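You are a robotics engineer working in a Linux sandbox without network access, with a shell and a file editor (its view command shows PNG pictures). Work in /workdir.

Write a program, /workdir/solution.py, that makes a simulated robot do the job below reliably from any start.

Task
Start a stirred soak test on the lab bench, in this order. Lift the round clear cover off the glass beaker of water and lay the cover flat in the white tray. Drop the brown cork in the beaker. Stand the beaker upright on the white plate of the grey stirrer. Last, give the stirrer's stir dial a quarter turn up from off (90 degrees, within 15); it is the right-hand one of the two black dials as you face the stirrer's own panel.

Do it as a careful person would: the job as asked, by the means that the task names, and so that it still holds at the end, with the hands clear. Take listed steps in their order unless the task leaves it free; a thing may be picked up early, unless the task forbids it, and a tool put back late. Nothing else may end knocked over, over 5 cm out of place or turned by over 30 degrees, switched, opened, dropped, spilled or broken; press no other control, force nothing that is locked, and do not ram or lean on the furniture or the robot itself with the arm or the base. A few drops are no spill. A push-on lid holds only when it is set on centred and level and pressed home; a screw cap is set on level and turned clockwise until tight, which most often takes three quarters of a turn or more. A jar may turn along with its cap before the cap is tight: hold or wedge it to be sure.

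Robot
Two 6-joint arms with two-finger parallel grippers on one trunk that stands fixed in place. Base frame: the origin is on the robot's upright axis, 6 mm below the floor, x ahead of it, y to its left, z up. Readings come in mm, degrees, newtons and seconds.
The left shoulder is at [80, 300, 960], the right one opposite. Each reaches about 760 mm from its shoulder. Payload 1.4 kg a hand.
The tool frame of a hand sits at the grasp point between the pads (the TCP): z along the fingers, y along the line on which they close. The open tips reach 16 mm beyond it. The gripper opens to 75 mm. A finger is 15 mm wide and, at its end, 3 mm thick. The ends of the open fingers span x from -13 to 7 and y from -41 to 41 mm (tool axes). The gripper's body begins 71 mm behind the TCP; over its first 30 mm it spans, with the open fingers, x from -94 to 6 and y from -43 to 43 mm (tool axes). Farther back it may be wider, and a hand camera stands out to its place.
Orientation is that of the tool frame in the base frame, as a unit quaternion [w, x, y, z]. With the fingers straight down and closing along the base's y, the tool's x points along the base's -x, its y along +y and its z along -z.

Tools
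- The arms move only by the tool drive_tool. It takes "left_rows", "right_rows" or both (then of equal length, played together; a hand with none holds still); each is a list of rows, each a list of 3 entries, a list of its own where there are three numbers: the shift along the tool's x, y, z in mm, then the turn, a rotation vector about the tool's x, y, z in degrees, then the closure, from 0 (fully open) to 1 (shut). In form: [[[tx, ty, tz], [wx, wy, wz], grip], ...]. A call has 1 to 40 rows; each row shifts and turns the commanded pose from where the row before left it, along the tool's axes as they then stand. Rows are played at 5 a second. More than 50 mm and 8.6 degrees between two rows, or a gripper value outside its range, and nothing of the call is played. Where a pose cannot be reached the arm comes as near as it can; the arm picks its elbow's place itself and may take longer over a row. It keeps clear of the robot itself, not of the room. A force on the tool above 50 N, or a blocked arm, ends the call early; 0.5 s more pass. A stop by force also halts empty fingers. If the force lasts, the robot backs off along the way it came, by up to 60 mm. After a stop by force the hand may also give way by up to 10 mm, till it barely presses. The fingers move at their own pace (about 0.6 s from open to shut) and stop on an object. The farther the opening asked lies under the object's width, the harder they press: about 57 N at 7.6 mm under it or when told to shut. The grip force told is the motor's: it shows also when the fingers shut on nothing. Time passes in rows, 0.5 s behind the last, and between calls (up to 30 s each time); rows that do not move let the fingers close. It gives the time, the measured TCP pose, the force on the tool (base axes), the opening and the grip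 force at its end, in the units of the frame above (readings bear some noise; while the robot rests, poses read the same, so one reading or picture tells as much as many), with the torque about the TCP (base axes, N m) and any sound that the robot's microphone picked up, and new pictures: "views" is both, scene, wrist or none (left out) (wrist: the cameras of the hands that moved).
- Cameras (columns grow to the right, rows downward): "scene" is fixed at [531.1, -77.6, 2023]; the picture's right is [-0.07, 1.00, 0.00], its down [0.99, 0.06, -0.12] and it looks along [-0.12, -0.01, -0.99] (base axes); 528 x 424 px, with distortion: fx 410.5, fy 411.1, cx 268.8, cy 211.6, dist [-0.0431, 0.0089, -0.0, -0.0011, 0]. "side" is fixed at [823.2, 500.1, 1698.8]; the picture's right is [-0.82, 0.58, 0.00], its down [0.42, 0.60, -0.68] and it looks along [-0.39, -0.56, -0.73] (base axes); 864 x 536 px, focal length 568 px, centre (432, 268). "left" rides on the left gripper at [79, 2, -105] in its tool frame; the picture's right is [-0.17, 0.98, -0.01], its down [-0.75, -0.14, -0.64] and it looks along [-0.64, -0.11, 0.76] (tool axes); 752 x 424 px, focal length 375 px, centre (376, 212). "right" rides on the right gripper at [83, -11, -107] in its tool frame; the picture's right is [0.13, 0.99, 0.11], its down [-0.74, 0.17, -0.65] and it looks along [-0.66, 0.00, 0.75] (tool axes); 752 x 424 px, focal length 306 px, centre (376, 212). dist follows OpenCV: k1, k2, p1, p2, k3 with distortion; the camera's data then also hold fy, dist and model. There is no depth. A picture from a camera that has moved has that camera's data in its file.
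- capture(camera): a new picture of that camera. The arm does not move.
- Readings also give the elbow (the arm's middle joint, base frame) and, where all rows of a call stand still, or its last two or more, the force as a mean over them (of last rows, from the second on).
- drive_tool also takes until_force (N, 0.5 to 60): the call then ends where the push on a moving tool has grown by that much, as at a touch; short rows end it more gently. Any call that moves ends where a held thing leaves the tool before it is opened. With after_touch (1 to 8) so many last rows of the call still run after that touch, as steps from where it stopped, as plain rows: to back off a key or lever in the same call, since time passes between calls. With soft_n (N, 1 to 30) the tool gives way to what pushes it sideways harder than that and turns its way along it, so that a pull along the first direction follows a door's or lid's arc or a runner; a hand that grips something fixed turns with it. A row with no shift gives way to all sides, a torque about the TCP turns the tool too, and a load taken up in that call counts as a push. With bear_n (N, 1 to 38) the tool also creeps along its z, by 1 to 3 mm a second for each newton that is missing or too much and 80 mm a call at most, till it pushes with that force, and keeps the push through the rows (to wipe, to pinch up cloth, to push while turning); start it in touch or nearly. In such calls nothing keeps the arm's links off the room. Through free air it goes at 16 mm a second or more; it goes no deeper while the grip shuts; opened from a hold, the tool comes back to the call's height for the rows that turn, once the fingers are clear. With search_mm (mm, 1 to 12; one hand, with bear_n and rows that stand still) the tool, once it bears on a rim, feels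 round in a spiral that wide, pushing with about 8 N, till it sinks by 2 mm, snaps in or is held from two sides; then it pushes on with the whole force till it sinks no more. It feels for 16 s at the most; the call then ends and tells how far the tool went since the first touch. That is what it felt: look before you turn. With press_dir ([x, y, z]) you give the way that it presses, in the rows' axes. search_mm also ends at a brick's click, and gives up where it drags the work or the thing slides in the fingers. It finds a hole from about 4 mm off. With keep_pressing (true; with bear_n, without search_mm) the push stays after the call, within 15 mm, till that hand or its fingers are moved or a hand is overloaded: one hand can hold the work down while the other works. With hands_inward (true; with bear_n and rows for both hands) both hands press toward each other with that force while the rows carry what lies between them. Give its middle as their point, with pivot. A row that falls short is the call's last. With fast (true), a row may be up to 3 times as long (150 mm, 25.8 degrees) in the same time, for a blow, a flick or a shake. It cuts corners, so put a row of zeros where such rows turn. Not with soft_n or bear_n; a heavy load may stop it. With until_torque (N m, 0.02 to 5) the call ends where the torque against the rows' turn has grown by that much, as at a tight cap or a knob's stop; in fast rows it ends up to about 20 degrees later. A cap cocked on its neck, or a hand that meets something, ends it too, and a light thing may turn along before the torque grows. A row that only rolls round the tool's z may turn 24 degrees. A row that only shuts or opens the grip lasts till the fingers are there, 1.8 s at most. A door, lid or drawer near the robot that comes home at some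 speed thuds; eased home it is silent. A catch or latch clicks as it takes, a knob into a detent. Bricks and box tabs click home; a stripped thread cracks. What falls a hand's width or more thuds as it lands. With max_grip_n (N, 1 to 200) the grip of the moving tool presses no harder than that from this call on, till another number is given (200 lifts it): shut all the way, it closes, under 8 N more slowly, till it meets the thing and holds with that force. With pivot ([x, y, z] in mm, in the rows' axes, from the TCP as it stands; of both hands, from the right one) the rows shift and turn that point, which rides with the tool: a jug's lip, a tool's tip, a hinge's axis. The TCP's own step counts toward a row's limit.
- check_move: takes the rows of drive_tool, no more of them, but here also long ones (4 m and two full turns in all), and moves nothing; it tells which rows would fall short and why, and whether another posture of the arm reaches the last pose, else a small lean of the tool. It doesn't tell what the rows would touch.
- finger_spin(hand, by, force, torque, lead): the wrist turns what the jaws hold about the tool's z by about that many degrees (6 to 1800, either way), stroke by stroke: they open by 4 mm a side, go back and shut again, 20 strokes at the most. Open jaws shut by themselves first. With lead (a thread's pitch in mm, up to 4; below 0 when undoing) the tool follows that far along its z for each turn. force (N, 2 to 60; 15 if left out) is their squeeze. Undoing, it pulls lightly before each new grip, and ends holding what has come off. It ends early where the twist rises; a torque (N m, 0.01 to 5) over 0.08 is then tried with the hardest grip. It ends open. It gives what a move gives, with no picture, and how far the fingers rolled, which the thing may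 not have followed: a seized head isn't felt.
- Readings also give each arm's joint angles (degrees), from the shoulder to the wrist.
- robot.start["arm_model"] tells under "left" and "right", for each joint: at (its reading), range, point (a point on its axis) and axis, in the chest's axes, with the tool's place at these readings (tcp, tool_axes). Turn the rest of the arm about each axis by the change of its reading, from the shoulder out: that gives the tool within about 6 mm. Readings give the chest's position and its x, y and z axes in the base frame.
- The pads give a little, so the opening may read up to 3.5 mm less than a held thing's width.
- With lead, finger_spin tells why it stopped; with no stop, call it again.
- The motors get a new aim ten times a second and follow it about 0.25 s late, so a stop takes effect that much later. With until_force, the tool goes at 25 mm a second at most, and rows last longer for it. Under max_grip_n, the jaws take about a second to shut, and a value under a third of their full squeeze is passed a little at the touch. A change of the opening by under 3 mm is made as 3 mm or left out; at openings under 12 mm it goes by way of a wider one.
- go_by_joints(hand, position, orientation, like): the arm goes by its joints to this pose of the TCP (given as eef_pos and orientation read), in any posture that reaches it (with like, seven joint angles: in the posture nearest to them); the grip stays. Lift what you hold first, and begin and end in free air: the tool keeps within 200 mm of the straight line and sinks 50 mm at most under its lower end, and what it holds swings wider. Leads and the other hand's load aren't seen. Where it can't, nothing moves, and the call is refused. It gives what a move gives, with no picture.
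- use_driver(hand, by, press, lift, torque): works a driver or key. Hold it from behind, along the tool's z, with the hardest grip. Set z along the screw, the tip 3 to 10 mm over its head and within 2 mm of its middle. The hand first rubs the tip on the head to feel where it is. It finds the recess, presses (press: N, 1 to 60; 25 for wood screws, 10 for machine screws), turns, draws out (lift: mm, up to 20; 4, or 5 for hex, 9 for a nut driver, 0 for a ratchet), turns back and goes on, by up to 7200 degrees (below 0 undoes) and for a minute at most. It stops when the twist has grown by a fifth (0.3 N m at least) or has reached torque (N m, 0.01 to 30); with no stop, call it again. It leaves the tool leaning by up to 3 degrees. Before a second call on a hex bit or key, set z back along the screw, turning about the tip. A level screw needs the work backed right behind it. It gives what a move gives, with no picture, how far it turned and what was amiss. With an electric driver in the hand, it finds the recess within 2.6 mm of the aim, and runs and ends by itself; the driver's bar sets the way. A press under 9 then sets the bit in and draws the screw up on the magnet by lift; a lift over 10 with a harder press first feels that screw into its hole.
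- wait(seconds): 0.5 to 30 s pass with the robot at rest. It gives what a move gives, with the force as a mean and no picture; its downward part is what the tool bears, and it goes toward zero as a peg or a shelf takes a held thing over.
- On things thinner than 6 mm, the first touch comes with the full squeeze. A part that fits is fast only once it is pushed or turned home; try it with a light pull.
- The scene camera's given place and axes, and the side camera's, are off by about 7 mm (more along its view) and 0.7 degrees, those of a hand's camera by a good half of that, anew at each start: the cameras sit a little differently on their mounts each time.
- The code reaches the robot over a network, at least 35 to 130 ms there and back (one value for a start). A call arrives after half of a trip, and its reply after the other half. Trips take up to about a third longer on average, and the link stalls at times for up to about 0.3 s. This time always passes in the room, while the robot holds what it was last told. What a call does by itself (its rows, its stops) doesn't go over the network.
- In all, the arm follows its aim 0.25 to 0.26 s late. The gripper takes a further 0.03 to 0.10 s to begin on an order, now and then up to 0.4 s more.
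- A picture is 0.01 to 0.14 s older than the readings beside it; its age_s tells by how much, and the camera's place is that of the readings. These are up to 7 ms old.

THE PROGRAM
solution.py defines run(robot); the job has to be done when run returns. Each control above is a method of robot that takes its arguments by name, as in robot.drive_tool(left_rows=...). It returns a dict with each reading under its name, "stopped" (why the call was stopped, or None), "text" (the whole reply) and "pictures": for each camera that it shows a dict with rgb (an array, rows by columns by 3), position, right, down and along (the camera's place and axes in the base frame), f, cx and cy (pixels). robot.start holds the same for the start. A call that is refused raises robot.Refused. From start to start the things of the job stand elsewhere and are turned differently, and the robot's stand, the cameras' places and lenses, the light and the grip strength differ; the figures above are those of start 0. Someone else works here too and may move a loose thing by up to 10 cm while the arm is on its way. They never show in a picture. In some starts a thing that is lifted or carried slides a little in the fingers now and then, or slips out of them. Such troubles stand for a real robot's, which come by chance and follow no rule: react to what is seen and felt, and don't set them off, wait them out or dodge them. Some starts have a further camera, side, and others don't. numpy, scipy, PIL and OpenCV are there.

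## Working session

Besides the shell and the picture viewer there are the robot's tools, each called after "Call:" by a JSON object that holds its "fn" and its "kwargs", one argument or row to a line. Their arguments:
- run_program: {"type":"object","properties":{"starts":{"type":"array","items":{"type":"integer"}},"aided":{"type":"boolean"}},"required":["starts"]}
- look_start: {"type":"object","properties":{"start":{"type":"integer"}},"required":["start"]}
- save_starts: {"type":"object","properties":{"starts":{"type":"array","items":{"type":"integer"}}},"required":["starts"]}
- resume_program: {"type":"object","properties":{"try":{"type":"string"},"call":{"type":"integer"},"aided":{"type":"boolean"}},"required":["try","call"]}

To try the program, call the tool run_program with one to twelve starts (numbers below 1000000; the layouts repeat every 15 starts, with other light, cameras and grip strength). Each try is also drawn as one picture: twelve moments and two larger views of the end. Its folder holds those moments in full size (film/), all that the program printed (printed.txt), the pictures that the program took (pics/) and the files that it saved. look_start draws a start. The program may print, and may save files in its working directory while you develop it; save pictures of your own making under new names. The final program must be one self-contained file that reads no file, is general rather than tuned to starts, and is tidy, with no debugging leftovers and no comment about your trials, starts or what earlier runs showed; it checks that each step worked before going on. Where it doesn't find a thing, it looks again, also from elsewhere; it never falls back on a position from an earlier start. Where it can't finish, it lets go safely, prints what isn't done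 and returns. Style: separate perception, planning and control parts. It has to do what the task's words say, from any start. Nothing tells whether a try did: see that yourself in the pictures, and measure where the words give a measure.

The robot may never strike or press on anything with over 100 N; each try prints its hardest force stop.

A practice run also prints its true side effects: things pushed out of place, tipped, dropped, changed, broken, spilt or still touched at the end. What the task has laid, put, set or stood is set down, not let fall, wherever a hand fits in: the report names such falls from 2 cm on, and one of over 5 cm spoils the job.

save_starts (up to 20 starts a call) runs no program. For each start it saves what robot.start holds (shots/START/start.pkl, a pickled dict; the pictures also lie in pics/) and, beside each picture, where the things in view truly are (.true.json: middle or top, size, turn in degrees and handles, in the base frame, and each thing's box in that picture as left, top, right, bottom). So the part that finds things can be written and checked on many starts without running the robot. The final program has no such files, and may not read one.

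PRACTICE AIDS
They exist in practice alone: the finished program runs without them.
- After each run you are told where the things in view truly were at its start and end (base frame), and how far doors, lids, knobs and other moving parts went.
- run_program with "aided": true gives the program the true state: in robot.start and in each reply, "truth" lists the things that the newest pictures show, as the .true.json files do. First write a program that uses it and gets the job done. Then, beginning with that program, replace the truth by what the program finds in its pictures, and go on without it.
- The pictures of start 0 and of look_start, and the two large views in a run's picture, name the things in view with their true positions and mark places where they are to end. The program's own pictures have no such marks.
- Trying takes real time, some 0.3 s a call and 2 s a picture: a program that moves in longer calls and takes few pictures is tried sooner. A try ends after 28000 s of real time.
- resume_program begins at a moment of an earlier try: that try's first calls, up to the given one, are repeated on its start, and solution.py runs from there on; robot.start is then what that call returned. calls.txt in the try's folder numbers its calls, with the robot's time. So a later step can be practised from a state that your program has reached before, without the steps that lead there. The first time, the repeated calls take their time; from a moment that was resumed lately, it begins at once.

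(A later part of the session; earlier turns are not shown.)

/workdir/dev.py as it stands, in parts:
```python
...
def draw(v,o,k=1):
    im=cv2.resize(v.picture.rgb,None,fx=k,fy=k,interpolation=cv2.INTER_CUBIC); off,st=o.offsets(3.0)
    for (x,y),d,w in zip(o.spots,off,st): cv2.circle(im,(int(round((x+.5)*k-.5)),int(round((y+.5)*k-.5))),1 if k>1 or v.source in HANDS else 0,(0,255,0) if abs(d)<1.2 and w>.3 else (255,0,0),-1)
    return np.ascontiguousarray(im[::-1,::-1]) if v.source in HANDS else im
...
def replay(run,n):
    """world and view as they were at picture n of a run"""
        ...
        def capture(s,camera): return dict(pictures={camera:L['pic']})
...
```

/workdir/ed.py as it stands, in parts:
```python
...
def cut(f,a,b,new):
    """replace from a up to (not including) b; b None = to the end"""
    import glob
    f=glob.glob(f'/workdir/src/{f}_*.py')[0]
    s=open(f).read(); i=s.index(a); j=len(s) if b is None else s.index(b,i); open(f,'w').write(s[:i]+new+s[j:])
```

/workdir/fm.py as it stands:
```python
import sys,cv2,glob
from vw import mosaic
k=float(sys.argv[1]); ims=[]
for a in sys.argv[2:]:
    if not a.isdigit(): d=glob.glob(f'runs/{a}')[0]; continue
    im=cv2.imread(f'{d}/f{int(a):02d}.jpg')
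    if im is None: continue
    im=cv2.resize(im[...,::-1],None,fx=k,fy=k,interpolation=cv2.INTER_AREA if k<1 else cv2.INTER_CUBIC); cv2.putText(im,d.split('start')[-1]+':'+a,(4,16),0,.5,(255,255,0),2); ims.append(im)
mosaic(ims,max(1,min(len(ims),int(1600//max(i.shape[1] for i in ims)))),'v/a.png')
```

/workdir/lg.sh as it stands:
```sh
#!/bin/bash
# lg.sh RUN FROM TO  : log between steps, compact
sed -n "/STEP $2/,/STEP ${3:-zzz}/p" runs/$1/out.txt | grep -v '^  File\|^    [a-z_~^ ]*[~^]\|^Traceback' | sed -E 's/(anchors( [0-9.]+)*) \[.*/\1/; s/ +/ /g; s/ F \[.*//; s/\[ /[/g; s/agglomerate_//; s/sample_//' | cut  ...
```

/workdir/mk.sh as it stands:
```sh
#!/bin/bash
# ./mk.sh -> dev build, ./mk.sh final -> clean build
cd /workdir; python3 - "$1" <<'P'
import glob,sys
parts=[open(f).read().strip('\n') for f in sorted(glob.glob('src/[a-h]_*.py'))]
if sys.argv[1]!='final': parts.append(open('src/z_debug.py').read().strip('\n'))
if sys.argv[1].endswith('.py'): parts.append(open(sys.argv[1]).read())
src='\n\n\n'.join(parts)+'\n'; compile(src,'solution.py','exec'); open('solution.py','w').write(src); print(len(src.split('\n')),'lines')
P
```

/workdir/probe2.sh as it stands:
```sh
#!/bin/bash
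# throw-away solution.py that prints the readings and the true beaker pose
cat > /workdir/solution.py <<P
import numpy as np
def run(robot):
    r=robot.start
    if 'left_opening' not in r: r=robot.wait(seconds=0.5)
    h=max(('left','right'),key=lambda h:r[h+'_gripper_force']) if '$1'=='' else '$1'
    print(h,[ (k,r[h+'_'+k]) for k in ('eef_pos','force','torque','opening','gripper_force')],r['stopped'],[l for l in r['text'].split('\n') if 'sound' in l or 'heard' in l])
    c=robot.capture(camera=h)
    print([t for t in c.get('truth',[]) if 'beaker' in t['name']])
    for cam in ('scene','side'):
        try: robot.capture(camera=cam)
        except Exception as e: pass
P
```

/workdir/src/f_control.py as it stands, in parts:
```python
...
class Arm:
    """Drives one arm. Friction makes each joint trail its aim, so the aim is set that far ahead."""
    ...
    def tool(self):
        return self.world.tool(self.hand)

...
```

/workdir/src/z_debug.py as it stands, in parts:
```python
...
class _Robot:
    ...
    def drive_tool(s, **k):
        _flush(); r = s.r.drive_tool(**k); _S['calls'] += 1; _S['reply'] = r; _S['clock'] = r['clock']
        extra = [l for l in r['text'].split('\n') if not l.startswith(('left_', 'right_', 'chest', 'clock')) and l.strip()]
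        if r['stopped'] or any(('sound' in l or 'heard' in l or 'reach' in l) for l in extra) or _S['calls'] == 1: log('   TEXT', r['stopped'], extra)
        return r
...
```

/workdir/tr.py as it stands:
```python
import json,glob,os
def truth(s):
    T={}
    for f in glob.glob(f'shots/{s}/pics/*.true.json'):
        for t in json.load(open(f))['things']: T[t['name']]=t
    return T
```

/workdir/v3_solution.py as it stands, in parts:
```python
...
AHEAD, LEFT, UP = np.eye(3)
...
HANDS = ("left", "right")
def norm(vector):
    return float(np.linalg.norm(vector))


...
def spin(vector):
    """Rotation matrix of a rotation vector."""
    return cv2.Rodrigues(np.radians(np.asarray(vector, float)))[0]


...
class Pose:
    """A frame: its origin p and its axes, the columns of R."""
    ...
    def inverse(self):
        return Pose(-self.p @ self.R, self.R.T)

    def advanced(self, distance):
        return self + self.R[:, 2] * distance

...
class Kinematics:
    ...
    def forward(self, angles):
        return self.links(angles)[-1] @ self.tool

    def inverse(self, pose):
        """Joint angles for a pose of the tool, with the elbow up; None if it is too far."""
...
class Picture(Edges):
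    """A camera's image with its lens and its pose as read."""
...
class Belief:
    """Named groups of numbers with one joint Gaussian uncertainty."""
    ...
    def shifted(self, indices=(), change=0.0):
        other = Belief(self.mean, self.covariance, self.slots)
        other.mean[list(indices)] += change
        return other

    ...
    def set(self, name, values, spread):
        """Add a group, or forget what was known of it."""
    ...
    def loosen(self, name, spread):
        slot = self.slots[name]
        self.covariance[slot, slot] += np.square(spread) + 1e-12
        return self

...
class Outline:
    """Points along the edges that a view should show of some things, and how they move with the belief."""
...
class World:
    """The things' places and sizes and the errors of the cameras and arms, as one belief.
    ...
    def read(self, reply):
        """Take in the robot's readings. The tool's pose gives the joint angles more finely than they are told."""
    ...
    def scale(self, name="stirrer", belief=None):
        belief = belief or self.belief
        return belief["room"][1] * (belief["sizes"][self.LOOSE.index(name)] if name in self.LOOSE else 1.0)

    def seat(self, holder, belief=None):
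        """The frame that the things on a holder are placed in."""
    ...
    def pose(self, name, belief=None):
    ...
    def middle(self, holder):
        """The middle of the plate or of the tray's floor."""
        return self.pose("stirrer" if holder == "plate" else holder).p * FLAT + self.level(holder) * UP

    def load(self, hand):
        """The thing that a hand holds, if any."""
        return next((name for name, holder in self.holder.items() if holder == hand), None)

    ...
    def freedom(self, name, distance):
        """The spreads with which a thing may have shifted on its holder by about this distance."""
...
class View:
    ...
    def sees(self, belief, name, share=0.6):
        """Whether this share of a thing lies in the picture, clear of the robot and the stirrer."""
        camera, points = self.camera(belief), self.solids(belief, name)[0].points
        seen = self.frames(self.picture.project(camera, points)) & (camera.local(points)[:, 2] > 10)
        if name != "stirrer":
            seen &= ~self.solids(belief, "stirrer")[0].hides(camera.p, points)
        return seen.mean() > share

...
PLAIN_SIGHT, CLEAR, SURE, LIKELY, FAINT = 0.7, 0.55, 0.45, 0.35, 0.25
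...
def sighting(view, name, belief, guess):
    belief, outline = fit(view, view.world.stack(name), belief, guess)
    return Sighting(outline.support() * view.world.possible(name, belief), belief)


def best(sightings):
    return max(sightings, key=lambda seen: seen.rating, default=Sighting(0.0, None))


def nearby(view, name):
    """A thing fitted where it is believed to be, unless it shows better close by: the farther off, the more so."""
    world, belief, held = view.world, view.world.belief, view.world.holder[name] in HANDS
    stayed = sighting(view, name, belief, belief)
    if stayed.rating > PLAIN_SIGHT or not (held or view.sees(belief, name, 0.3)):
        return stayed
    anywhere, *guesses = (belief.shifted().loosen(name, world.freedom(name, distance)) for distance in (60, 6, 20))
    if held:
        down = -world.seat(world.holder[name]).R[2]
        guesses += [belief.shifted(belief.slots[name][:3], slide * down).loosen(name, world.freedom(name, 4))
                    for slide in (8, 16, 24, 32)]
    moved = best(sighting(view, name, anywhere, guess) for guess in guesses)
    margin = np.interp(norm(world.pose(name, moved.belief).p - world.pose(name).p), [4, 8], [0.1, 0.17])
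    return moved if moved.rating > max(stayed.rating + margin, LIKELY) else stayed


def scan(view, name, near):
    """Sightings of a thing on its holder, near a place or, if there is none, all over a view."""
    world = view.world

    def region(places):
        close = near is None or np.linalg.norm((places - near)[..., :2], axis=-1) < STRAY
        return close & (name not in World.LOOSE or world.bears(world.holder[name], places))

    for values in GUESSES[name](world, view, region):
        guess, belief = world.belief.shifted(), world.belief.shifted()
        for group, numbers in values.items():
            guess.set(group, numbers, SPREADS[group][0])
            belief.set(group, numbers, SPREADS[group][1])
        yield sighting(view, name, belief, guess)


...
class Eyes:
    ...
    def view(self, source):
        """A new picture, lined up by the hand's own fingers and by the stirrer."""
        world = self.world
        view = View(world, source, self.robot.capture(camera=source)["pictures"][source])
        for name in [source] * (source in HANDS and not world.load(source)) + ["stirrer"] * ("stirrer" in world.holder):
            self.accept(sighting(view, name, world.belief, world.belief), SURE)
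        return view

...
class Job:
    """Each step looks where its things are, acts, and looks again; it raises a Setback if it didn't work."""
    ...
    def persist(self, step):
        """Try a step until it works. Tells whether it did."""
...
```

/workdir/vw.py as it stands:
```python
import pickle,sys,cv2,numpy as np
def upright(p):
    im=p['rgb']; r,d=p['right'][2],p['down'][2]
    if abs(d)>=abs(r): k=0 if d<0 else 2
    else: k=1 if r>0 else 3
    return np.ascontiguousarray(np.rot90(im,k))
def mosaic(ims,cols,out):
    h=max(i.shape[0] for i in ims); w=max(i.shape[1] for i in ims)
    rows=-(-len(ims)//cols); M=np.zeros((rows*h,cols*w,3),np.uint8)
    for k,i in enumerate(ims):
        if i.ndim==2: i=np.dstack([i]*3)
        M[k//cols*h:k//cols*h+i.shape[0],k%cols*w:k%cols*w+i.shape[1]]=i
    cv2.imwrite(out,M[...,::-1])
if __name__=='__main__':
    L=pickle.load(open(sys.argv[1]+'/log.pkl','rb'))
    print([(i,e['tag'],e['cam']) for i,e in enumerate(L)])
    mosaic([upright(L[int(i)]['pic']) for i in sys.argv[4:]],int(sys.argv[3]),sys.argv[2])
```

```bash
cd /workdir && W=200 ./lg.sh 034_start162 move_beaker turn_dial; cat runs/032_start162/pics/106_left.json
```

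```text
STEP move_beaker call 65 real 189
 PLAN carry the beaker left c10 y30 p34 r0 0.0s
 PLAN carry the beaker left c10 y30 p34 r0 0.0s
 l GRIP 75.0 -> 74.9 0.0 shift [0. 0. 0.]
 l n7 at [584.6 64.6 938.8] miss [0.9 -0.6 2.4]
 PIC 23 left call 68 t 140
 anchors 0.91 0.90
 PIC 24 scene call 69 t 140
 anchors 0.46 0.49 0.49 0.80
 PIC 25 side call 70 t 140
 anchors 0.86
 lead left [667.3 79.3 826.7] 0.45 0.65 0.55 -> 0.51
 lead left [667.3 79.3 826.7] 0.45 0.65 0.55 -> 0.51
 lead scene [667.7 79.1 826.7] 0.64 0.49 0.53 -> 0.51
 lead side [667.6 79.3 826.8] 0.59 0.47 0.65 -> 0.52
 lead left [671. 78.8 826.7] 0.50 0.52 0.37 -> 0.43
 lead left [738.4 76.2 826.8] 0.31 0.19 0.12 -> 0.19
 lead scene [588.1 177.2 826.8] 0.30 -> 0.24
 lead scene [755.2 -45. 826.8] 0.26 0.22 0.11 -> 0.18
 lead side [705.4 135.6 826.8] 0.26 0.18 0.13 -> 0.17
 seen beaker True bench [667.3 79.3 826.7] tilt 0.0 moved [-0. -0.2 0. ] in tool [17.3 0.3 138.9] dia 66.1
 l n7 at [636.6 75.1 892.2] miss [0.3 1.3 -1.4]
 PIC 26 left call 72 t 148
 anchors 0.93 0.83
 seen beaker True 0.57 0.59 0.59 bench [667.1 79.3 827.1] tilt 0.0 moved [-0.1 0.2 -0.1] in tool [36.8 0.7 62. ] dia 66.0
 l n3 at [646.4 74.5 890.3] miss [0.5 -1.2 3.2]
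 l n1 at [644.2 74.6 887.9] miss [-0.3 -0.6 -0.7]
 l n3 at [654.1 76.2 881.6] miss [0.1 -0.9 -0. ]
 l n2 at [657.9 80. 873.8] miss [-2.6 1.9 -3.3]
 l n2 at [664.1 78. 876. ] miss [0.3 -0.8 1.2]
 PIC 27 left call 78 t 155
 anchors 0.89 0.77
 PIC 28 scene call 79 t 155
 anchors 0.54 0.59 0.59 0.80
 PIC 29 side call 80 t 155
 anchors 0.83
 lead left [667. 79.2 827.2] 0.54 -> 0.43
 lead left [667. 79.2 827.2] 0.54 -> 0.43
 lead left [668.3 79.6 827.2] 0.57 -> 0.46
 lead left [667.2 79.5 827.2] 0.54 -> 0.44
 lead scene [671.5 79.4 827.2] 0.45 0.53 -> 0.43
 lead left [655.3 15.5 827.2] 0.33 -> 0.26
 lead scene [693. 142.5 827.2] 0.33 0.15 -> 0.21
 lead left [659.3 85.3 827.2] 0.25 -> 0.20
 seen beaker True bench [667. 79.2 827.2] tilt 0.0 moved [-0. -0. -0.] in tool [38.5 1.3 30. ] dia 65.9
 l GRIP 0.0 -> 64.8 51.0 shift [0.3 0.8 -0.4]
 l n5 at [659. 81.2 878.4] miss [-5.1 2.9 -15.1]
 l n4 at [662.4 76. 888. ] miss [-1.7 -2.2 -5.4]
 l n2 at [662.9 79.7 890.7] miss [-1.2 1.5 -2.7]
 PIC 30 left call 85 t 167 cork [664, 82, 865] 90 lab_beaker [668, 85, 885] 1
 anchors 0.73
 seen beaker True 0.65 0.65 0.48 0.61 0.65 0.33 0.32 left [666.5 81. 842.2] tilt 0.9 moved [0.9 0.2 1.4] in tool [36.7 0.5 29.5] dia 65.9
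 PLAN set the beaker down left c0 y0 p34 r0 0.0s
 l n13 at [671.5 269.8 993.4] miss [-1.9 0.3 -1.4]
 PIC 31 left call 87 t 178 cork [669, 273, 969] 90 lab_beaker [675, 273, 989] 1
 anchors 0.94
 seen beaker True 0.27 0.62 0.20 0.62 0.62 0.26 0.26 left [672.4 269. 945.2] tilt 0.9 moved [-2.4 -0.7 0.1] in tool [37.9 -0.3 27.5] dia 65.9
 l n4 at [675.1 268.5 980.1] miss [-0.9 -0.6 5.4]
 unload [-0.8 -0.6 11.6] -> [1.4 0.6 0.3] [4.2, -0.5, 2.9]
 l GRIP 75.0 -> 74.9 0.1 shift [0.1 0.1 0.4]
 l n14 at [618. 271.1 1000. ] miss [-0.9 -1.4 -7.9]
 PIC 32 left call 93 t 191 cork [680, 277, 947] 90 lab_beaker [682, 275, 966] 0
 anchors 0.87 0.81
 PIC 33 scene call 94 t 191
 anchors 0.44 0.44 0.44 0.73
 PIC 34 side call 95 t 191
 anchors 0.84
 lead left [680.1 270. 921.6] 0.44 0.61 0.65 -> 0.52
 lead left [680.1 270. 921.6] 0.44 0.61 0.65 -> 0.52
 lead side [680.7 269.7 921.5] 0.67 0.42 0.60 -> 0.52
 lead scene [680.5 270.8 921.6] 0.67 0.44 0.62 -> 0.53
 lead left [680.4 270.1 921.6] 0.44 0.61 0.65 -> 0.52
 lead side [680. 248.3 921.7] 0.38 0.16 0.19 -> 0.22
 lead scene [646.8 205.9 921.6] 0.30 0.20 0.03 -> 0.16
 lead scene [725.3 328.8 921.6] 0.28 0.09 0.06 -> 0.13
 lead left [616. 265.8 921.6] 0.27 -> 0.22
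 lead side [679.1 185.7 921.7] 0.27 0.19 0.04 -> 0.16
 seen beaker True plate [680.1 270. 921.6] tilt 0.0 moved [0.3 0.1 -0. ] in tool [30.5 0.3 95.5] dia 66.0
STEP turn_dial call 95 real 319
{"position": [551.2, 293.4, 1003.0], "right": [0.0705, 0.98, 0.1857], "down": [-0.1676, -0.1719, 0.9707], "along": [0.9834, -0.0996, 0.1521], "f": 309.7, "cx": 376.0, "cy": 212.0, "age_s": 0.028}# notes (dev only)
```

```bash
cd /workdir
cat > held.py <<'E'
import glob,re,numpy as np
rows=[]
for f in sorted(glob.glob('runs/*/out.txt')):
    pic=None
    for l in open(f):
        m=re.match(r'\s+PIC (\d+)',l)
        if m: pic=int(m[1])
        m=re.match(r'\s+seen (beaker|cover|cork) (True|False) ([\d. ]+) (left|right) .*tilt ([\d.]+) moved \[(.*?)\]',l)
        if m: rows.append((f.split('/')[1],pic,m[1],m[2],max(map(float,m[3].split())),float(m[5]),np.linalg.norm(list(map(float,m[6].split())))))
if __name__=='__main__':
  for n in ('beaker','cover','cork'):
    R=[r for r in rows if r[2]==n and r[0]>='012']
    print(n,len(R),'unseen',sum(r[3]=='False' for r in R),'rating pct',np.percentile([r[4] for r in R],[0,2,5,10,25,50,75]).round(2))
    print('  lowest',[(r[0],r[1],r[4]) for r in sorted(R,key=lambda r:r[4])[:6]])
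    print('  moved',[(r[0],r[1],round(r[6]),r[5]) for r in R if r[6]>6])
E
python3 held.py; ls runs/*/looks.pkl | wc -l; df -h /workdir | tail -1
```

```text
beaker 113 unseen 1 rating pct [0.13 0.6  0.64 0.66 0.7  0.73 0.78]
  lowest [('021_start0', 50, 0.13), ('021_start0', 38, 0.4), ('017_start120', 32, 0.59), ('034_start162', 31, 0.62), ('012_start40', 32, 0.63), ('017_start120', 31, 0.64)]
  moved [('017_start128', 27, 9, 3.6), ('018_start65', 38, 9, 1.5), ('018_start65', 48, 9, 6.6), ('018_start67', 40, 15, 2.3), ('018_start73', 45, 9, 1.1), ('021_start0', 38, 36, 2.1), ('021_start11', 51, 9, 2.9)]
cover 84 unseen 0 rating pct [0.37 0.48 0.51 0.55 0.63 0.68 0.74]
  lowest [('012_start35', 12, 0.37), ('012_start43', 13, 0.42), ('012_start43', 12, 0.51), ('021_start11', 12, 0.51), ('034_start162', 10, 0.51), ('012_start42', 10, 0.52)]
  moved []
cork 91 unseen 0 rating pct [0.66 0.68 0.71 0.76 0.8  0.83 0.86]
  lowest [('017_start123', 17, 0.66), ('013_start53', 22, 0.67), ('017_start123', 18, 0.68), ('013_start53', 24, 0.7), ('017_start128', 15, 0.71), ('024_start41', 17, 0.71)]
  moved [('013_start46', 21, 7, 1.1), ('013_start48', 19, 8, 0.9), ('013_start53', 21, 7, 22.5), ('015_start101', 16, 7, 23.4), ('017_start126', 19, 8, 34.6), ('017_start128', 15, 8, 32.7), ('021_start0', 17, 6, 88.6)]
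68
/dev/vda        252G  7.0G   75G   9% /
```

```bash
cd /workdir && cat > r162.py <<'E'
from dev import *
import json
def pic(run,name):
    d=json.load(open(f'/workdir/runs/{run}/pics/{name}.json')); d['rgb']=cv2.imread(f'/workdir/runs/{run}/pics/{name}.png')[...,::-1].copy(); return d
def state(name,n=31,opening=64.3,run='032_start162'):
    D=pickle.load(open('/workdir/runs/034_start162/looks.pkl','rb')); L=D['looks'][n-1]; w=World(D['start'])
    mount=w.kinematics['left'].forward(L['angles']['left']).inverse()@Picture(L['pic']).pose
    L['pic']=pic(run,name); L['angles']['left']=w.kinematics['left'].inverse(Picture(L['pic']).pose@mount.inverse()); L['opening']['left']=opening
    return replay(D,n)
if __name__=='__main__':
  ims=[]
  for name,n in (('103_left',30),('106_left',31)):
    w,E,v,_=state(name,n); T=w.tool('left'); print(name,'tool',T.p,'pitch',-np.degrees(np.arcsin(T.R[2,2])),'beaker',w.pose('beaker').p,'plate',w.middle('plate'))
    t=time.time(); s=nearby(v,'beaker'); P=w.pose('beaker',s.belief); print('  rating',s.rating,P.p,np.degrees(np.arccos(P.R[2,2])),time.time()-t)
    ims.append(draw(v,Outline(v,s.belief,['beaker','stirrer'])))
  cv2.imwrite('v/a.png',np.hstack(ims)[...,::-1])
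E
python3 r162.py
```

```text
103_left tool [663.36  78.72 889.67] pitch 34.509413559129605 beaker [665.85  79.51 841.38] plate [677.6  269.1  921.67]
  rating 0.6175976214446298 [667.39  80.19 843.89] 0.8777711928803437 1.3410491943359375
106_left tool [ 682.61  266.32 1021.6 ] pitch 28.838630416665275 beaker [690.81 265.76 975.23] plate [677.51 269.05 921.57]
  rating 0.35200326972555 [697.85 264.05 989.15] 12.480833219301992 1.282837152481079
```

View /workdir/v/a.png

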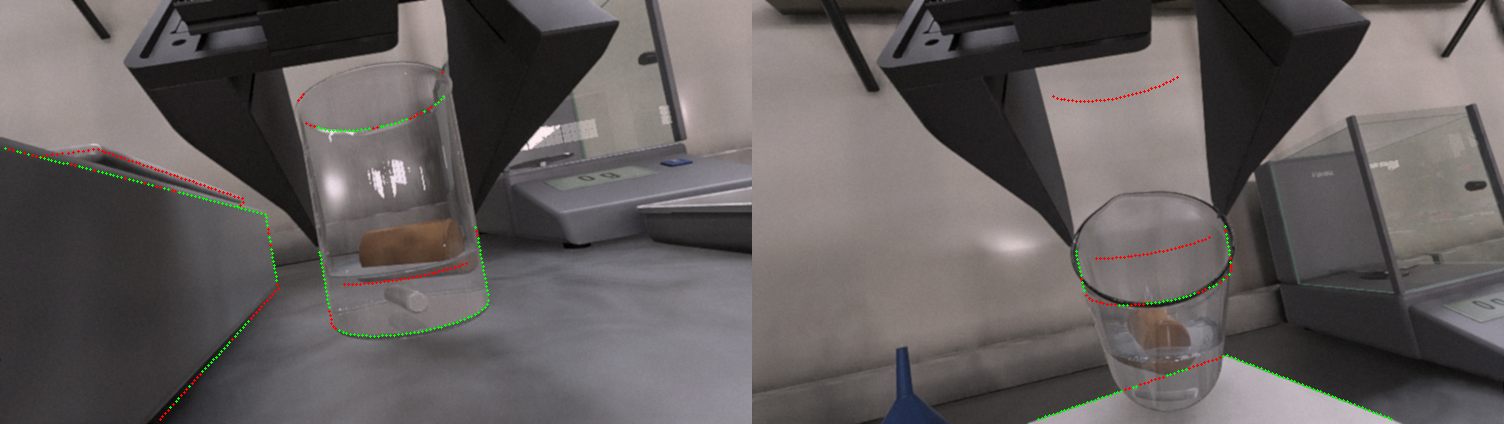

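```bash
cd /workdir && cat inj_slip.py; cat ed.py; cat > inj_resume.py <<'E'
def _resumed(robot):
    D = pickle.load(open('/workdir/runs/034_start162/looks.pkl', 'rb')); L = D['looks'][30]
    now = robot.start; robot.start = D['start']; job = Job(robot); w = job.world
    w.belief = Belief(*L['belief']); w.holder, w.angles = dict(L['holder']), dict(L['angles']); w.taken = {k: Pose(*v) for k, v in L['taken'].items()}
    if 'left_opening' not in now: now = robot.r.drive_tool(left_rows=[[[0, 0, 0], [0, 0, 0], 1]])
    w.read(now); _S['reply'] = now; job.lined_up = set(HANDS); arm = job.arms['left']; arm.closure = 1.0
    M = [m for m in D['moves'] if m['hand'] == 'left']; k = next(i for i, m in enumerate(M) if m['load'])
    m = min((m for m in M if m['load']), key=lambda m: norm(m['q'] - w.angles['left'])); trail = m['aim'] - m['q']
    arm.aim = m['aim'] if norm(m['q'] - w.angles['left']) > 3 else w.angles['left'] + trail
    arm.rising, arm.falling = np.where(m['sense'] > 0, trail, trail + Arm.SLACK), np.where(m['sense'] < 0, trail, trail - Arm.SLACK)
    m = M[k - 1]; trail = m['aim'] - m['q']; arm.taken_at = w.tool('left', m['q'])
    arm.unladen = np.where(m['sense'] > 0, trail, trail + Arm.SLACK), np.where(m['sense'] < 0, trail, trail - Arm.SLACK)
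    return job
def _run(robot):
    job = _resumed(robot); print('result', job.persist(job.move_beaker))
E
./mk.sh inj_resume.py
```

```text
# dev: things slip out of the fingers once each, and the beaker slides once
_drive = _Robot.drive_tool; _n = {}
def _slipping(s, **k):
    w = _S['world']; key, rows = next(iter(k.items())); h = key[:-5]; load = w.load(h)
    rnd = _S.setdefault('rnd', np.random.default_rng(int(abs(w.mounts['left'].p[1]) * 1e4)))
    if 'when' not in _S: _S['when'] = dict(cover=int(rnd.choice([1, 3, 99])), cork=int(rnd.choice([1, 2, 2])), beaker=1); log('  INJECT plan', _S['when'])
    if load: _n[load] = _n.get(load, 0) + 1
    if not load or _n[load] != _S['when'][load]: return _drive(s, **k)
    still = lambda g, n=3: [[[0, 0, 0], [0, 0, 0], g]] * n
    if load == 'beaker':
        d = float(rnd.uniform(10, 20)); up = (w.kinematics[h].forward(w.angles[h]).R[2] * d); log('  INJECT slide', round(d))
        _drive(s, **{key: still(0) + [[(up / 3).tolist(), [0, 0, 0], 0]] * 3 + still(0) + still(1)})
        rows = [list(r) for r in rows]
        for r in rows: r[0] = (np.array(r[0]) - up / len(rows)).tolist()
        return _drive(s, **{key: rows})
    cutoff = 1 + int(rnd.uniform(0.1, 0.85) * len(rows)) if load == 'cork' else 2 if _n[load] == 1 else len(rows) - 2
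    _drive(s, **{key: rows[:cutoff] + still(max(1 - (w.opening[h] + 14) / 75, 0), 4)})
    r = dict(_drive(s, **{key: still(1, 4)})); log('  INJECT drop', load, cutoff, len(rows), r[h + '_eef_pos'], r[h + '_opening'])
    if r[h + '_opening'] < 1.5: r['stopped'] = 'the held thing left the tool'; return r
    return _drive(s, **{key: rows[cutoff:]})
_Robot.drive_tool = _slipping
def sub(f,a,b,n=1):
    import glob
    f=glob.glob(f'/workdir/src/{f}_*.py')[0]
    s=open(f).read(); assert s.count(a)>=1,(f,a); open(f,'w').write(s.replace(a,b) if n==0 else s.replace(a,b,n))
def cut(f,a,b,new):
    """replace from a up to (not including) b; b None = to the end"""
    import glob
    f=glob.glob(f'/workdir/src/{f}_*.py')[0]
    s=open(f).read(); i=s.index(a); j=len(s) if b is None else s.index(b,i); open(f,'w').write(s[:i]+new+s[j:])
1921 lines
```

Call:
{"fn": "resume_program", "kwargs": {
  "try": "032_start162",
  "call": 85,
  "aided": true
}}

```text
start 162: the program ran to its end; ended at 729 s after 185 calls; force stops 0; side effects: beaker tipped; spilled 49 ml or g; something was spilt; picture: runs/035_start162/film.png
truly, at the start (base frame, mm): sample pot lid middle [668.0, 83.0, 919.0], turned -160.0 degrees; white weighing tray top [709.0, -160.0, 831.0], turned 0.0 degrees; agglomerate cork middle [557.0, 439.0, 838.0], turned -174.0 degrees; lab beaker middle [669.0, 84.0, 872.0], turned -160.0 degrees; plate top [678.0, 273.0, 922.0], turned -73.0 degrees; stirrer plate stir dial middle [548.0, 190.0, 874.0], turned to 0.0 degrees (shut 0.0, open 180.0); stirrer plate heat dial middle [524.0, 271.0, 874.0], turned to 270.0 degrees (shut 270.0, open 0.0); stirrer plate middle [664.0, 269.0, 874.0], turned -73.0 degrees; water jug middle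 [700.0, -338.0, 893.0], turned -49.0 degrees; lab bottle middle [539.0, 587.0, 889.0], turned -143.0 degrees; cap middle [539.0, 587.0, 944.0], turned -143.0 degrees; weighing tray middle [709.0, -160.0, 841.0], turned 0.0 degrees; wet bench left drawer middle [615.0, 535.0, 720.0], slid to 0.0 (shut 0.0, open 313.0); soak jar middle [652.0, -566.0, 878.0], turned -109.0 degrees; wet bench right drawer middle [676.0, -57.0, 720.0], slid to -0.0 (shut 0.0, open 313.0)
truly, at the end (base frame, mm): sample pot lid middle [712.0, -160.0, 833.0], turned 179.0 degrees; white weighing tray top [709.0, -160.0, 831.0], turned 0.0 degrees; lab beaker middle [729.0, 272.0, 955.0], turned -94.0 degrees; plate top [678.0, 273.0, 922.0], turned -73.0 degrees; stirrer plate stir dial middle [548.0, 190.0, 874.0], turned to 0.0 degrees (shut 0.0, open 180.0); weighing tray middle [709.0, -160.0, 841.0], turned 0.0 degrees; water jug middle [700.0, -338.0, 893.0], turned -49.0 degrees; wet bench right drawer middle [676.0, -57.0, 720.0], slid to -0.0 (shut 0.0, open 313.0); lab balance tare button middle [879.0, -184.0, 885.0], slid to -0.0 (shut 0.0, open 2.0); stirrer plate heat dial middle [524.0, 271.0, 874.0], turned to 270.0 degrees (shut 270.0, open 0.0); soak jar middle [652.0, -566.0, 878.0], turned -109.0 degrees; lab balance side door middle [995.0, -211.0, 1008.0], slid to 0.0 (shut 0.0, open 102.0); cap middle [539.0, 587.0, 944.0], turned -143.0 degrees
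truly, parts that move: stirrer plate stir dial turns from 0 (shut) to 180 (open) degrees: 0 at the start, 0 to 0 on the way, 0 at the end; stirrer plate heat dial turns from 270 (shut) to 0 (open) degrees: 270 at the start, 270 to 270 on the way, 270 at the end; wet bench left drawer slides from 0 (shut) to 313 (open) mm: 0 at the start, 0 to 0 on the way, 0 at the end; wet bench right drawer slides from 0 (shut) to 313 (open) mm: -0 at the start, -0 to -0 on the way, -0 at the end; lab balance tare button slides from 0 (shut) to 2 (open) mm: -0 at the start, -0 to -0 on the way, -0 at the end; lab balance side door slides from 0 (shut) to 102 (open) mm: 0 at the start, 0 to 0 on the way, 0 at the end
Setback: the beaker isn't where it was
Setback: the beaker is nowhere to be seen
Setback: the beaker is nowhere to be seen
Setback: the beaker is nowhere to be seen
Setback: the beaker is nowhere to be seen
Setback: the beaker is nowhere to be seen
result False
```

```bash
cd /workdir && head -22 runs/035_start162/out.txt | cut -c1-230; python3 fm.py 0.8 035_start162 1 2
```

```text
STEP move_beaker call 0 real 191
  PLAN set the beaker down left c0 y0 p34 r0 0.0s
   TEXT None ["left joints allow a turn about the tool's z of: [110.0, -120.0]"]
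    l n13 at [ 681.4  266.2 1022.9] miss [ 8.1 -2.5 29.2] F [ 7.8 -2.2  1.3] [ 3. 36. 68. 14. 90. -1.]
  PIC 1 left call 2 t 170 pot_lid [712, -160, 833] 0 agglomerate_cork [717, 264, 961] 95 lab_beaker [712, 266, 976] 43
     anchors 0.72 [ 0.1  0.1 -0.1  1.3 -0.1  1.5] [ 4.2 -2.3 -0. ] [-1.7 -0.2  6.1 -0.   0.1  0.3] [ 0.1 -0.8 -0.1  0.1  0.  -0.2]
     seen beaker False 0.14 0.32 0.30 0.22 0.27 0.34 0.24 left [689.7 264.5 976.5] tilt 5.3 moved [0. 0. 0.] in tool [36.7  0.5 29.5] dia 66.0
    l n10 at [ 683.7  270.6 1007.1] miss [10.6  1.8 32.7] F [-1.2  0.   3.9] [ 3. 37. 70. 10. 91. -2.]
    unload [10.6  1.9 38.7] -> [ 7.8  1.  13.9] [-1.8, 0.7, 0.8]
    l GRIP 75.0 -> 74.9 0.1 shift [-0.4 -0.2 -0.3] F [-1.7, 0.4, -1.2]
    l n14 at [ 621.1  271.7 1017.2] miss [ 1.2 -0.7  0.3] F [ 5.8 -0.3  0.7] [ 3. 22. 89.  7. 90. -2.]
  PIC 2 left call 8 t 183 agglomerate_cork [718, 274, 935] 90 lab_beaker [729, 272, 955] 89
     anchors 0.91 0.58 [ 0.1  0.1 -0.1  1.3 -0.   1.5] [ 4.2 -2.4  0. ] [-1.7 -0.2  6.2 -0.   0.   0.3] [ 0.3  0.1 -0.1 -0.   0.1 -0.1]
  PIC 3 scene call 9 t 183
     anchors 0.20 0.21 0.25 0.72
  PIC 4 side call 10 t 183
     anchors 0.80
       lead left [688.3 269.5 921.6] 0.17 0.10 0.06 -> 0.10
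       lead left [688.3 269.5 921.6] 0.17 0.10 0.06 -> 0.10
       lead scene [721.4 261.7 921.6] 0.39 0.18 0.23 -> 0.25
       lead scene [715.6 272.7 921.6] 0.38 0.19 0.25 -> 0.25
       lead side [711.6 201.4 921.6] 0.35 0.08 0.12 -> 0.17
```

View /workdir/v/a.png

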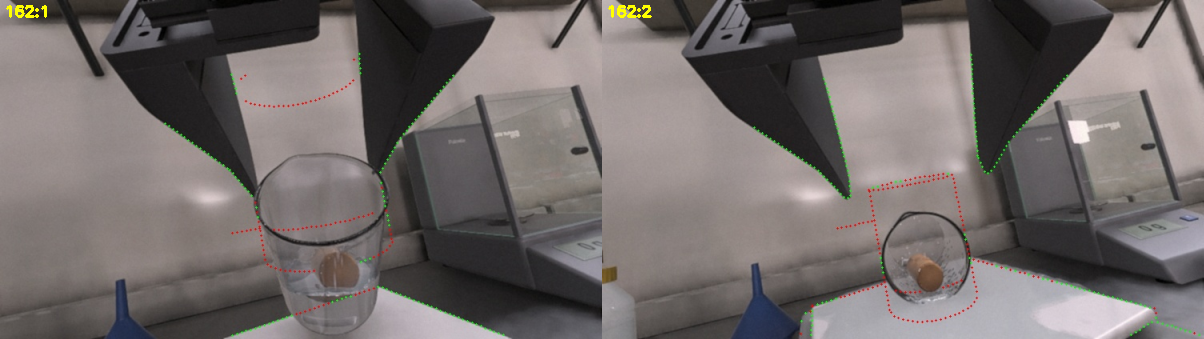

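```bash
cd /workdir && cat inj_resume.py > inj_split.py && cat >> inj_split.py <<'E'
_drive = _Robot.drive_tool
class _Done(Exception): pass
def _pieces(s, **k):
    key, rows = next(iter(k.items())); w = _S['world']; cuts = [0] + list(range(16, len(rows), 5)) + [len(rows)]
    for a, b in zip(cuts, cuts[1:]):
        r = _drive(s, **{key: rows[a:b]}); w.read(r); c = s.r.capture(camera='left')
        print(b, w.tool('left').p, r['left_force'], r['left_opening'], r['left_gripper_force'], r['stopped'], [(t['centre'], t['tilt']) for t in c['truth'] if 'beaker' in t['name']])
    raise _Done()
_Robot.drive_tool = _pieces
E
./mk.sh inj_split.py
```

```text
1930 lines
```

Call:
{"fn": "resume_program", "kwargs": {
  "try": "032_start162",
  "call": 85,
  "aided": true
}}

```text
start 162: the program ran to its end; ended at 174 s after 12 calls; force stops 0; side effects: beaker tipped; beaker is still touched; picture: runs/036_start162/film.png
truly, at the start (base frame, mm): sample pot lid middle [668.0, 83.0, 919.0], turned -160.0 degrees; white weighing tray top [709.0, -160.0, 831.0], turned 0.0 degrees; agglomerate cork middle [557.0, 439.0, 838.0], turned -174.0 degrees; lab beaker middle [669.0, 84.0, 872.0], turned -160.0 degrees; plate top [678.0, 273.0, 922.0], turned -73.0 degrees; stirrer plate stir dial middle [548.0, 190.0, 874.0], turned to 0.0 degrees (shut 0.0, open 180.0); stirrer plate heat dial middle [524.0, 271.0, 874.0], turned to 270.0 degrees (shut 270.0, open 0.0); stirrer plate middle [664.0, 269.0, 874.0], turned -73.0 degrees; water jug middle [700.0, -338.0, 893.0], turned -49.0 degrees; lab bottle middle [539.0, 587.0, 889.0], turned -143.0 degrees; cap middle [539.0, 587.0, 944.0], turned -143.0 degrees; weighing tray middle [709.0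, -160.0, 841.0], turned 0.0 degrees; wet bench left drawer middle [615.0, 535.0, 720.0], slid to 0.0 (shut 0.0, open 313.0); soak jar middle [652.0, -566.0, 878.0], turned -109.0 degrees; wet bench right drawer middle [676.0, -57.0, 720.0], slid to -0.0 (shut 0.0, open 313.0)
truly, at the end (base frame, mm): sample pot lid middle [712.0, -160.0, 833.0], turned 179.0 degrees; white weighing tray top [709.0, -160.0, 831.0], turned 0.0 degrees; lab beaker middle [711.0, 266.0, 976.0], turned -164.0 degrees; plate top [678.0, 273.0, 922.0], turned -73.0 degrees; stirrer plate stir dial middle [548.0, 190.0, 874.0], turned to 0.0 degrees (shut 0.0, open 180.0); stirrer plate middle [664.0, 269.0, 874.0], turned -73.0 degrees; stirrer plate heat dial middle [524.0, 271.0, 874.0], turned to 270.0 degrees (shut 270.0, open 0.0); cap middle [539.0, 587.0, 944.0], turned -143.0 degrees; lab bottle middle [539.0, 587.0, 889.0], turned -143.0 degrees; funnel middle [927.0, 513.0, 885.0], turned -73.0 degrees; wet bench left drawer middle [615.0, 535.0, 720.0], slid to 0.0 (shut 0.0, open 313.0); wet bench right drawer middle [676.0, -57.0, 720.0], slid to -0.0 (shut 0.0, open 313.0)
truly, parts that move: stirrer plate stir dial turns from 0 (shut) to 180 (open) degrees: 0 at the start, 0 to 0 on the way, 0 at the end; stirrer plate heat dial turns from 270 (shut) to 0 (open) degrees: 270 at the start, 270 to 270 on the way, 270 at the end; wet bench left drawer slides from 0 (shut) to 313 (open) mm: 0 at the start, 0 to 0 on the way, 0 at the end; wet bench right drawer slides from 0 (shut) to 313 (open) mm: -0 at the start, -0 to -0 on the way, -0 at the end; lab balance tare button slides from 0 (shut) to 2 (open) mm: -0 at the start, -0 to -0 on the way, -0 at the end
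16 [646.5  89.  998.3] [7.8, -4.8, 0.5] 64.3 49.2 None [([647.0, 92.0, 943.0], 2)]
21 [658.5 130.3 994.3] [10.7, -4.1, 0.8] 64.3 48.9 None [([658.0, 133.0, 939.0], 3)]
26 [668.4 142.3 999.7] [8.0, -6.9, -0.1] 64.3 48.5 None [([668.0, 139.0, 945.0], 4)]
31 [ 678.9  166.7 1014.7] [0.9, -4.4, -1.4] 64.3 49.0 None [([683.0, 159.0, 961.0], 8)]
36 [ 686.1  228.  1023.8] [8.7, -1.7, 0.4] 64.3 49.2 None [([717.0, 238.0, 976.0], 38)]
40 [ 681.7  266.1 1023.9] [7.7, -1.9, 1.1] 64.3 49.2 None [([711.0, 266.0, 976.0], 38)]
EXC <run_path>._Done
```

```bash
cd /workdir && cp -r src src_v3 && cat > e1.py <<'E'
from ed import *
cut('d','def nearby(view, name):','def scan(','''def slid(world, name, distance, swing):
    """The belief, had a held thing slid down between the pads and then swung about them."""
    turn, down = LEFT * swing, -world.seat(world.holder[name]).R[2]
    guess = world.belief.shifted(world.belief.slots[name], [*spin(turn) @ down * distance, *turn])
    return guess.loosen(name, world.freedom(name, 5))


def nearby(view, name):
    """A thing fitted where it is believed to be, unless it shows better close by: the farther off, the more so."""
    world, belief, held = view.world, view.world.belief, view.world.holder[name] in HANDS
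    stayed = sighting(view, name, belief, belief)
    if stayed.rating > PLAIN_SIGHT or not (held or view.sees(belief, name, 0.3)):
        return stayed
    anywhere, *guesses = (belief.shifted().loosen(name, world.freedom(name, distance)) for distance in (60, 6, 20))
    moved = best(sighting(view, name, anywhere, guess) for guess in guesses)
    for swing in (0, -15, 15, -30, 30, -45, 45) * held:
        moved = best([moved] + [sighting(view, name, anywhere, slid(world, name, distance, swing)) for distance in range(8, 49, 8)])
        if moved.rating > CLEAR or name != "beaker":
            break
    margin = np.interp(norm(world.pose(name, moved.belief).p - world.pose(name).p), [4, 8], [0.1, 0.17])
    return moved if moved.rating > max(stayed.rating + margin, LIKELY) else stayed


''')
E
python3 e1.py; ls runs/036_start162/pics; cat > r162b.py <<'E'
from r162 import *
import dev
ims=[]
def show(tag,w,v,truth=None):
    old=dev.sighting; R=[]
    def s(*a):
        r=old(*a); R.append(round(r.rating,2)); return r
    dev.sighting=s
    t=time.time(); r=nearby(v,'beaker'); dev.sighting=old
    P=w.pose('beaker',r.belief); print(tag,'rating %.2f'%r.rating,P.advanced(47.5*w.scale('beaker')).p,'tilt %.1f'%np.degrees(np.arccos(P.R[2,2])),'%.1fs'%(time.time()-t),truth,'\n    ',R)
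    ims.append(cv2.resize(draw(v,Outline(v,r.belief,['beaker'])),None,fx=.6,fy=.6,interpolation=cv2.INTER_AREA))
w,E,v,_=state('106_left'); show('032',w,v,'717 267 976 44')
for n,t in zip(sorted(glob.glob('runs/036_start162/pics/*_left.png'))[-6:],('647 92 943 2','658 133 939 3','668 139 945 4','683 159 961 8','717 238 976 38','711 266 976 38')):
    w,E,v,_=state(n.split('/')[-1][:-4],run='036_start162'); show(n[-12:],w,v,t)
for run,n in (('035_start162',1),('021_start0',38),('021_start0',50),('034_start162',31),('018_start67',40)):
    w,E,v,T=replay(run,n); b=T.get('lab beaker',{}); show(run,w,v,(b.get('centre'),b.get('tilt')))
cv2.imwrite('v/a.png',np.vstack([np.hstack(ims[i:i+3]) for i in range(0,12,3)])[...,::-1])
E
python3 r162b.py; cat runs/*/printed.txt | grep Setback | sort | uniq -c | sort -rn | head -30
```

```text
105_left.json
105_left.png
107_left.json
107_left.png
109_left.json
109_left.png
111_left.json
111_left.png
114_left.json
114_left.png
116_left.json
116_left.png
118_left.json
118_left.png
032 rating 0.79 [713.77 263.42 975.42] tilt 44.0 4.1s 717 267 976 44 
     [np.float64(0.15), np.float64(0.35), np.float64(0.25), np.float64(0.28), np.float64(0.23), np.float64(0.21), np.float64(0.31), np.float64(0.24), np.float64(0.23), np.float64(0.35), np.float64(0.31), np.float64(0.39), np.float64(0.39), np.float64(0.39), np.float64(0.28), np.float64(0.23), np.float64(0.17), np.float64(0.15), np.float64(0.19), np.float64(0.15), np.float64(0.25), np.float64(0.42), np.float64(0.45), np.float64(0.43), np.float64(0.4), np.float64(0.79), np.float64(0.79)]
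107_left.png rating 0.78 [645.72  87.63 946.02] tilt 1.1 1.4s 647 92 943 2 
     [np.float64(0.15), np.float64(0.39), np.float64(0.27), np.float64(0.4), np.float64(0.38), np.float64(0.38), np.float64(0.76), np.float64(0.78), np.float64(0.77)]
109_left.png rating 0.79 [659.48 128.8  942.25] tilt 0.1 1.4s 658 133 939 3 
     [np.float64(0.17), np.float64(0.41), np.float64(0.21), np.float64(0.4), np.float64(0.4), np.float64(0.41), np.float64(0.79), np.float64(0.79), np.float64(0.78)]
111_left.png rating 0.74 [672.94 140.37 947.54] tilt 4.0 1.4s 668 139 945 4 
     [np.float64(0.17), np.float64(0.37), np.float64(0.28), np.float64(0.39), np.float64(0.39), np.float64(0.4), np.float64(0.74), np.float64(0.74), np.float64(0.74)]
114_left.png rating 0.64 [695.87 160.03 961.83] tilt 7.1 1.4s 683 159 961 8 
     [np.float64(0.25), np.float64(0.3), np.float64(0.34), np.float64(0.3), np.float64(0.38), np.float64(0.4), np.float64(0.64), np.float64(0.58), np.float64(0.54)]
116_left.png rating 0.60 [707.09 240.38 973.71] tilt 35.8 2.4s 717 238 976 38 
     [np.float64(0.13), np.float64(0.22), np.float64(0.49), np.float64(0.26), np.float64(0.25), np.float64(0.24), np.float64(0.37), np.float64(0.26), np.float64(0.28), np.float64(0.27), np.float64(0.33), np.float64(0.37), np.float64(0.38), np.float64(0.39), np.float64(0.6)]
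118_left.png rating 0.75 [708.39 262.31 976.13] tilt 39.1 2.4s 711 266 976 38 
     [np.float64(0.13), np.float64(0.29), np.float64(0.4), np.float64(0.29), np.float64(0.3), np.float64(0.24), np.float64(0.4), np.float64(0.3), np.float64(0.3), np.float64(0.35), np.float64(0.36), np.float64(0.41), np.float64(0.41), np.float64(0.41), np.float64(0.75)]
     25 Setback: the beaker is nowhere to be seen
     18 Setback: injected
     10 Setback: the cork isn't in the beaker
     10 Setback: the cork is nowhere to be seen
      7 Setback: the left arm stopped short (the held thing left the tool)
      5 Setback: the right arm stopped short (out of reach)
      3 Setback: the right arm stopped short (the held thing left the tool)
      3 Setback: the right arm stopped short (stopped in row 7 (right hand): the held thing left the tool; the commanded pose is now the measured one)
      3 Setback: the fingers missed the cork
      2 Setback: the right arm stopped short (stopped in row 5 (right hand): the held thing left the tool; the commanded pose is now the measured one)
      2 Setback: the left arm stopped short (stopped in row 7 (left hand): the held thing left the tool; the commanded pose is now the measured one)
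      2 Setback: the beaker slid down in the fingers
      2 Setback: the beaker isn't where it was
      2 Setback: the beaker has left the fingers
      2 Setback: no hand has the reach and the room to take the cork
      2 EXC <run_path>.Setback: the stirrer isn't where it was
      1 Setback: the right arm stopped short (stopped in row 6 (right hand): the held thing left the tool; the commanded pose is now the measured one)
      1 Setback: the left arm can't reach along a line
      1 Setback: the cover isn't where it was
      1 Setback: no hand has the reach and the room to carry the beaker
      1 EXC <run_path>.Setback: the left hand didn't get to its place
      1 EXC <run_path>.Setback: the cork isn't where it was
      1 EXC <run_path>.Setback: no hand has the reach and the room to pinch the coverTraceback (most recent call last):
  File "/workdir/r162b.py", line 16, in <module>
    w,E,v,T=replay(run,n); b=T.get('lab beaker',{}); show(run,w,v,(b.get('centre'),b.get('tilt')))
            ~~~~~~^^^^^^^
  File "/workdir/dev.py", line 41, in replay
    D=run if isinstance(run,dict) else pickle.load(open(f'/workdir/runs/{run}/looks.pkl','rb')); L=D['looks'][n-1]; w=World(D['start'])
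                                                                                                                      ~~~~~^^^^^^^^^^^^
  File "/workdir/src/c_world.py", line 90, in __init__
    self.mounts = {hand: read_pose(start, hand).inverse() @ Picture(start["pictures"][hand]).pose for hand in HANDS}
                                                                    ~~~~~~~~~~~~~~~~~^^^^^^
KeyError: 'right'
```

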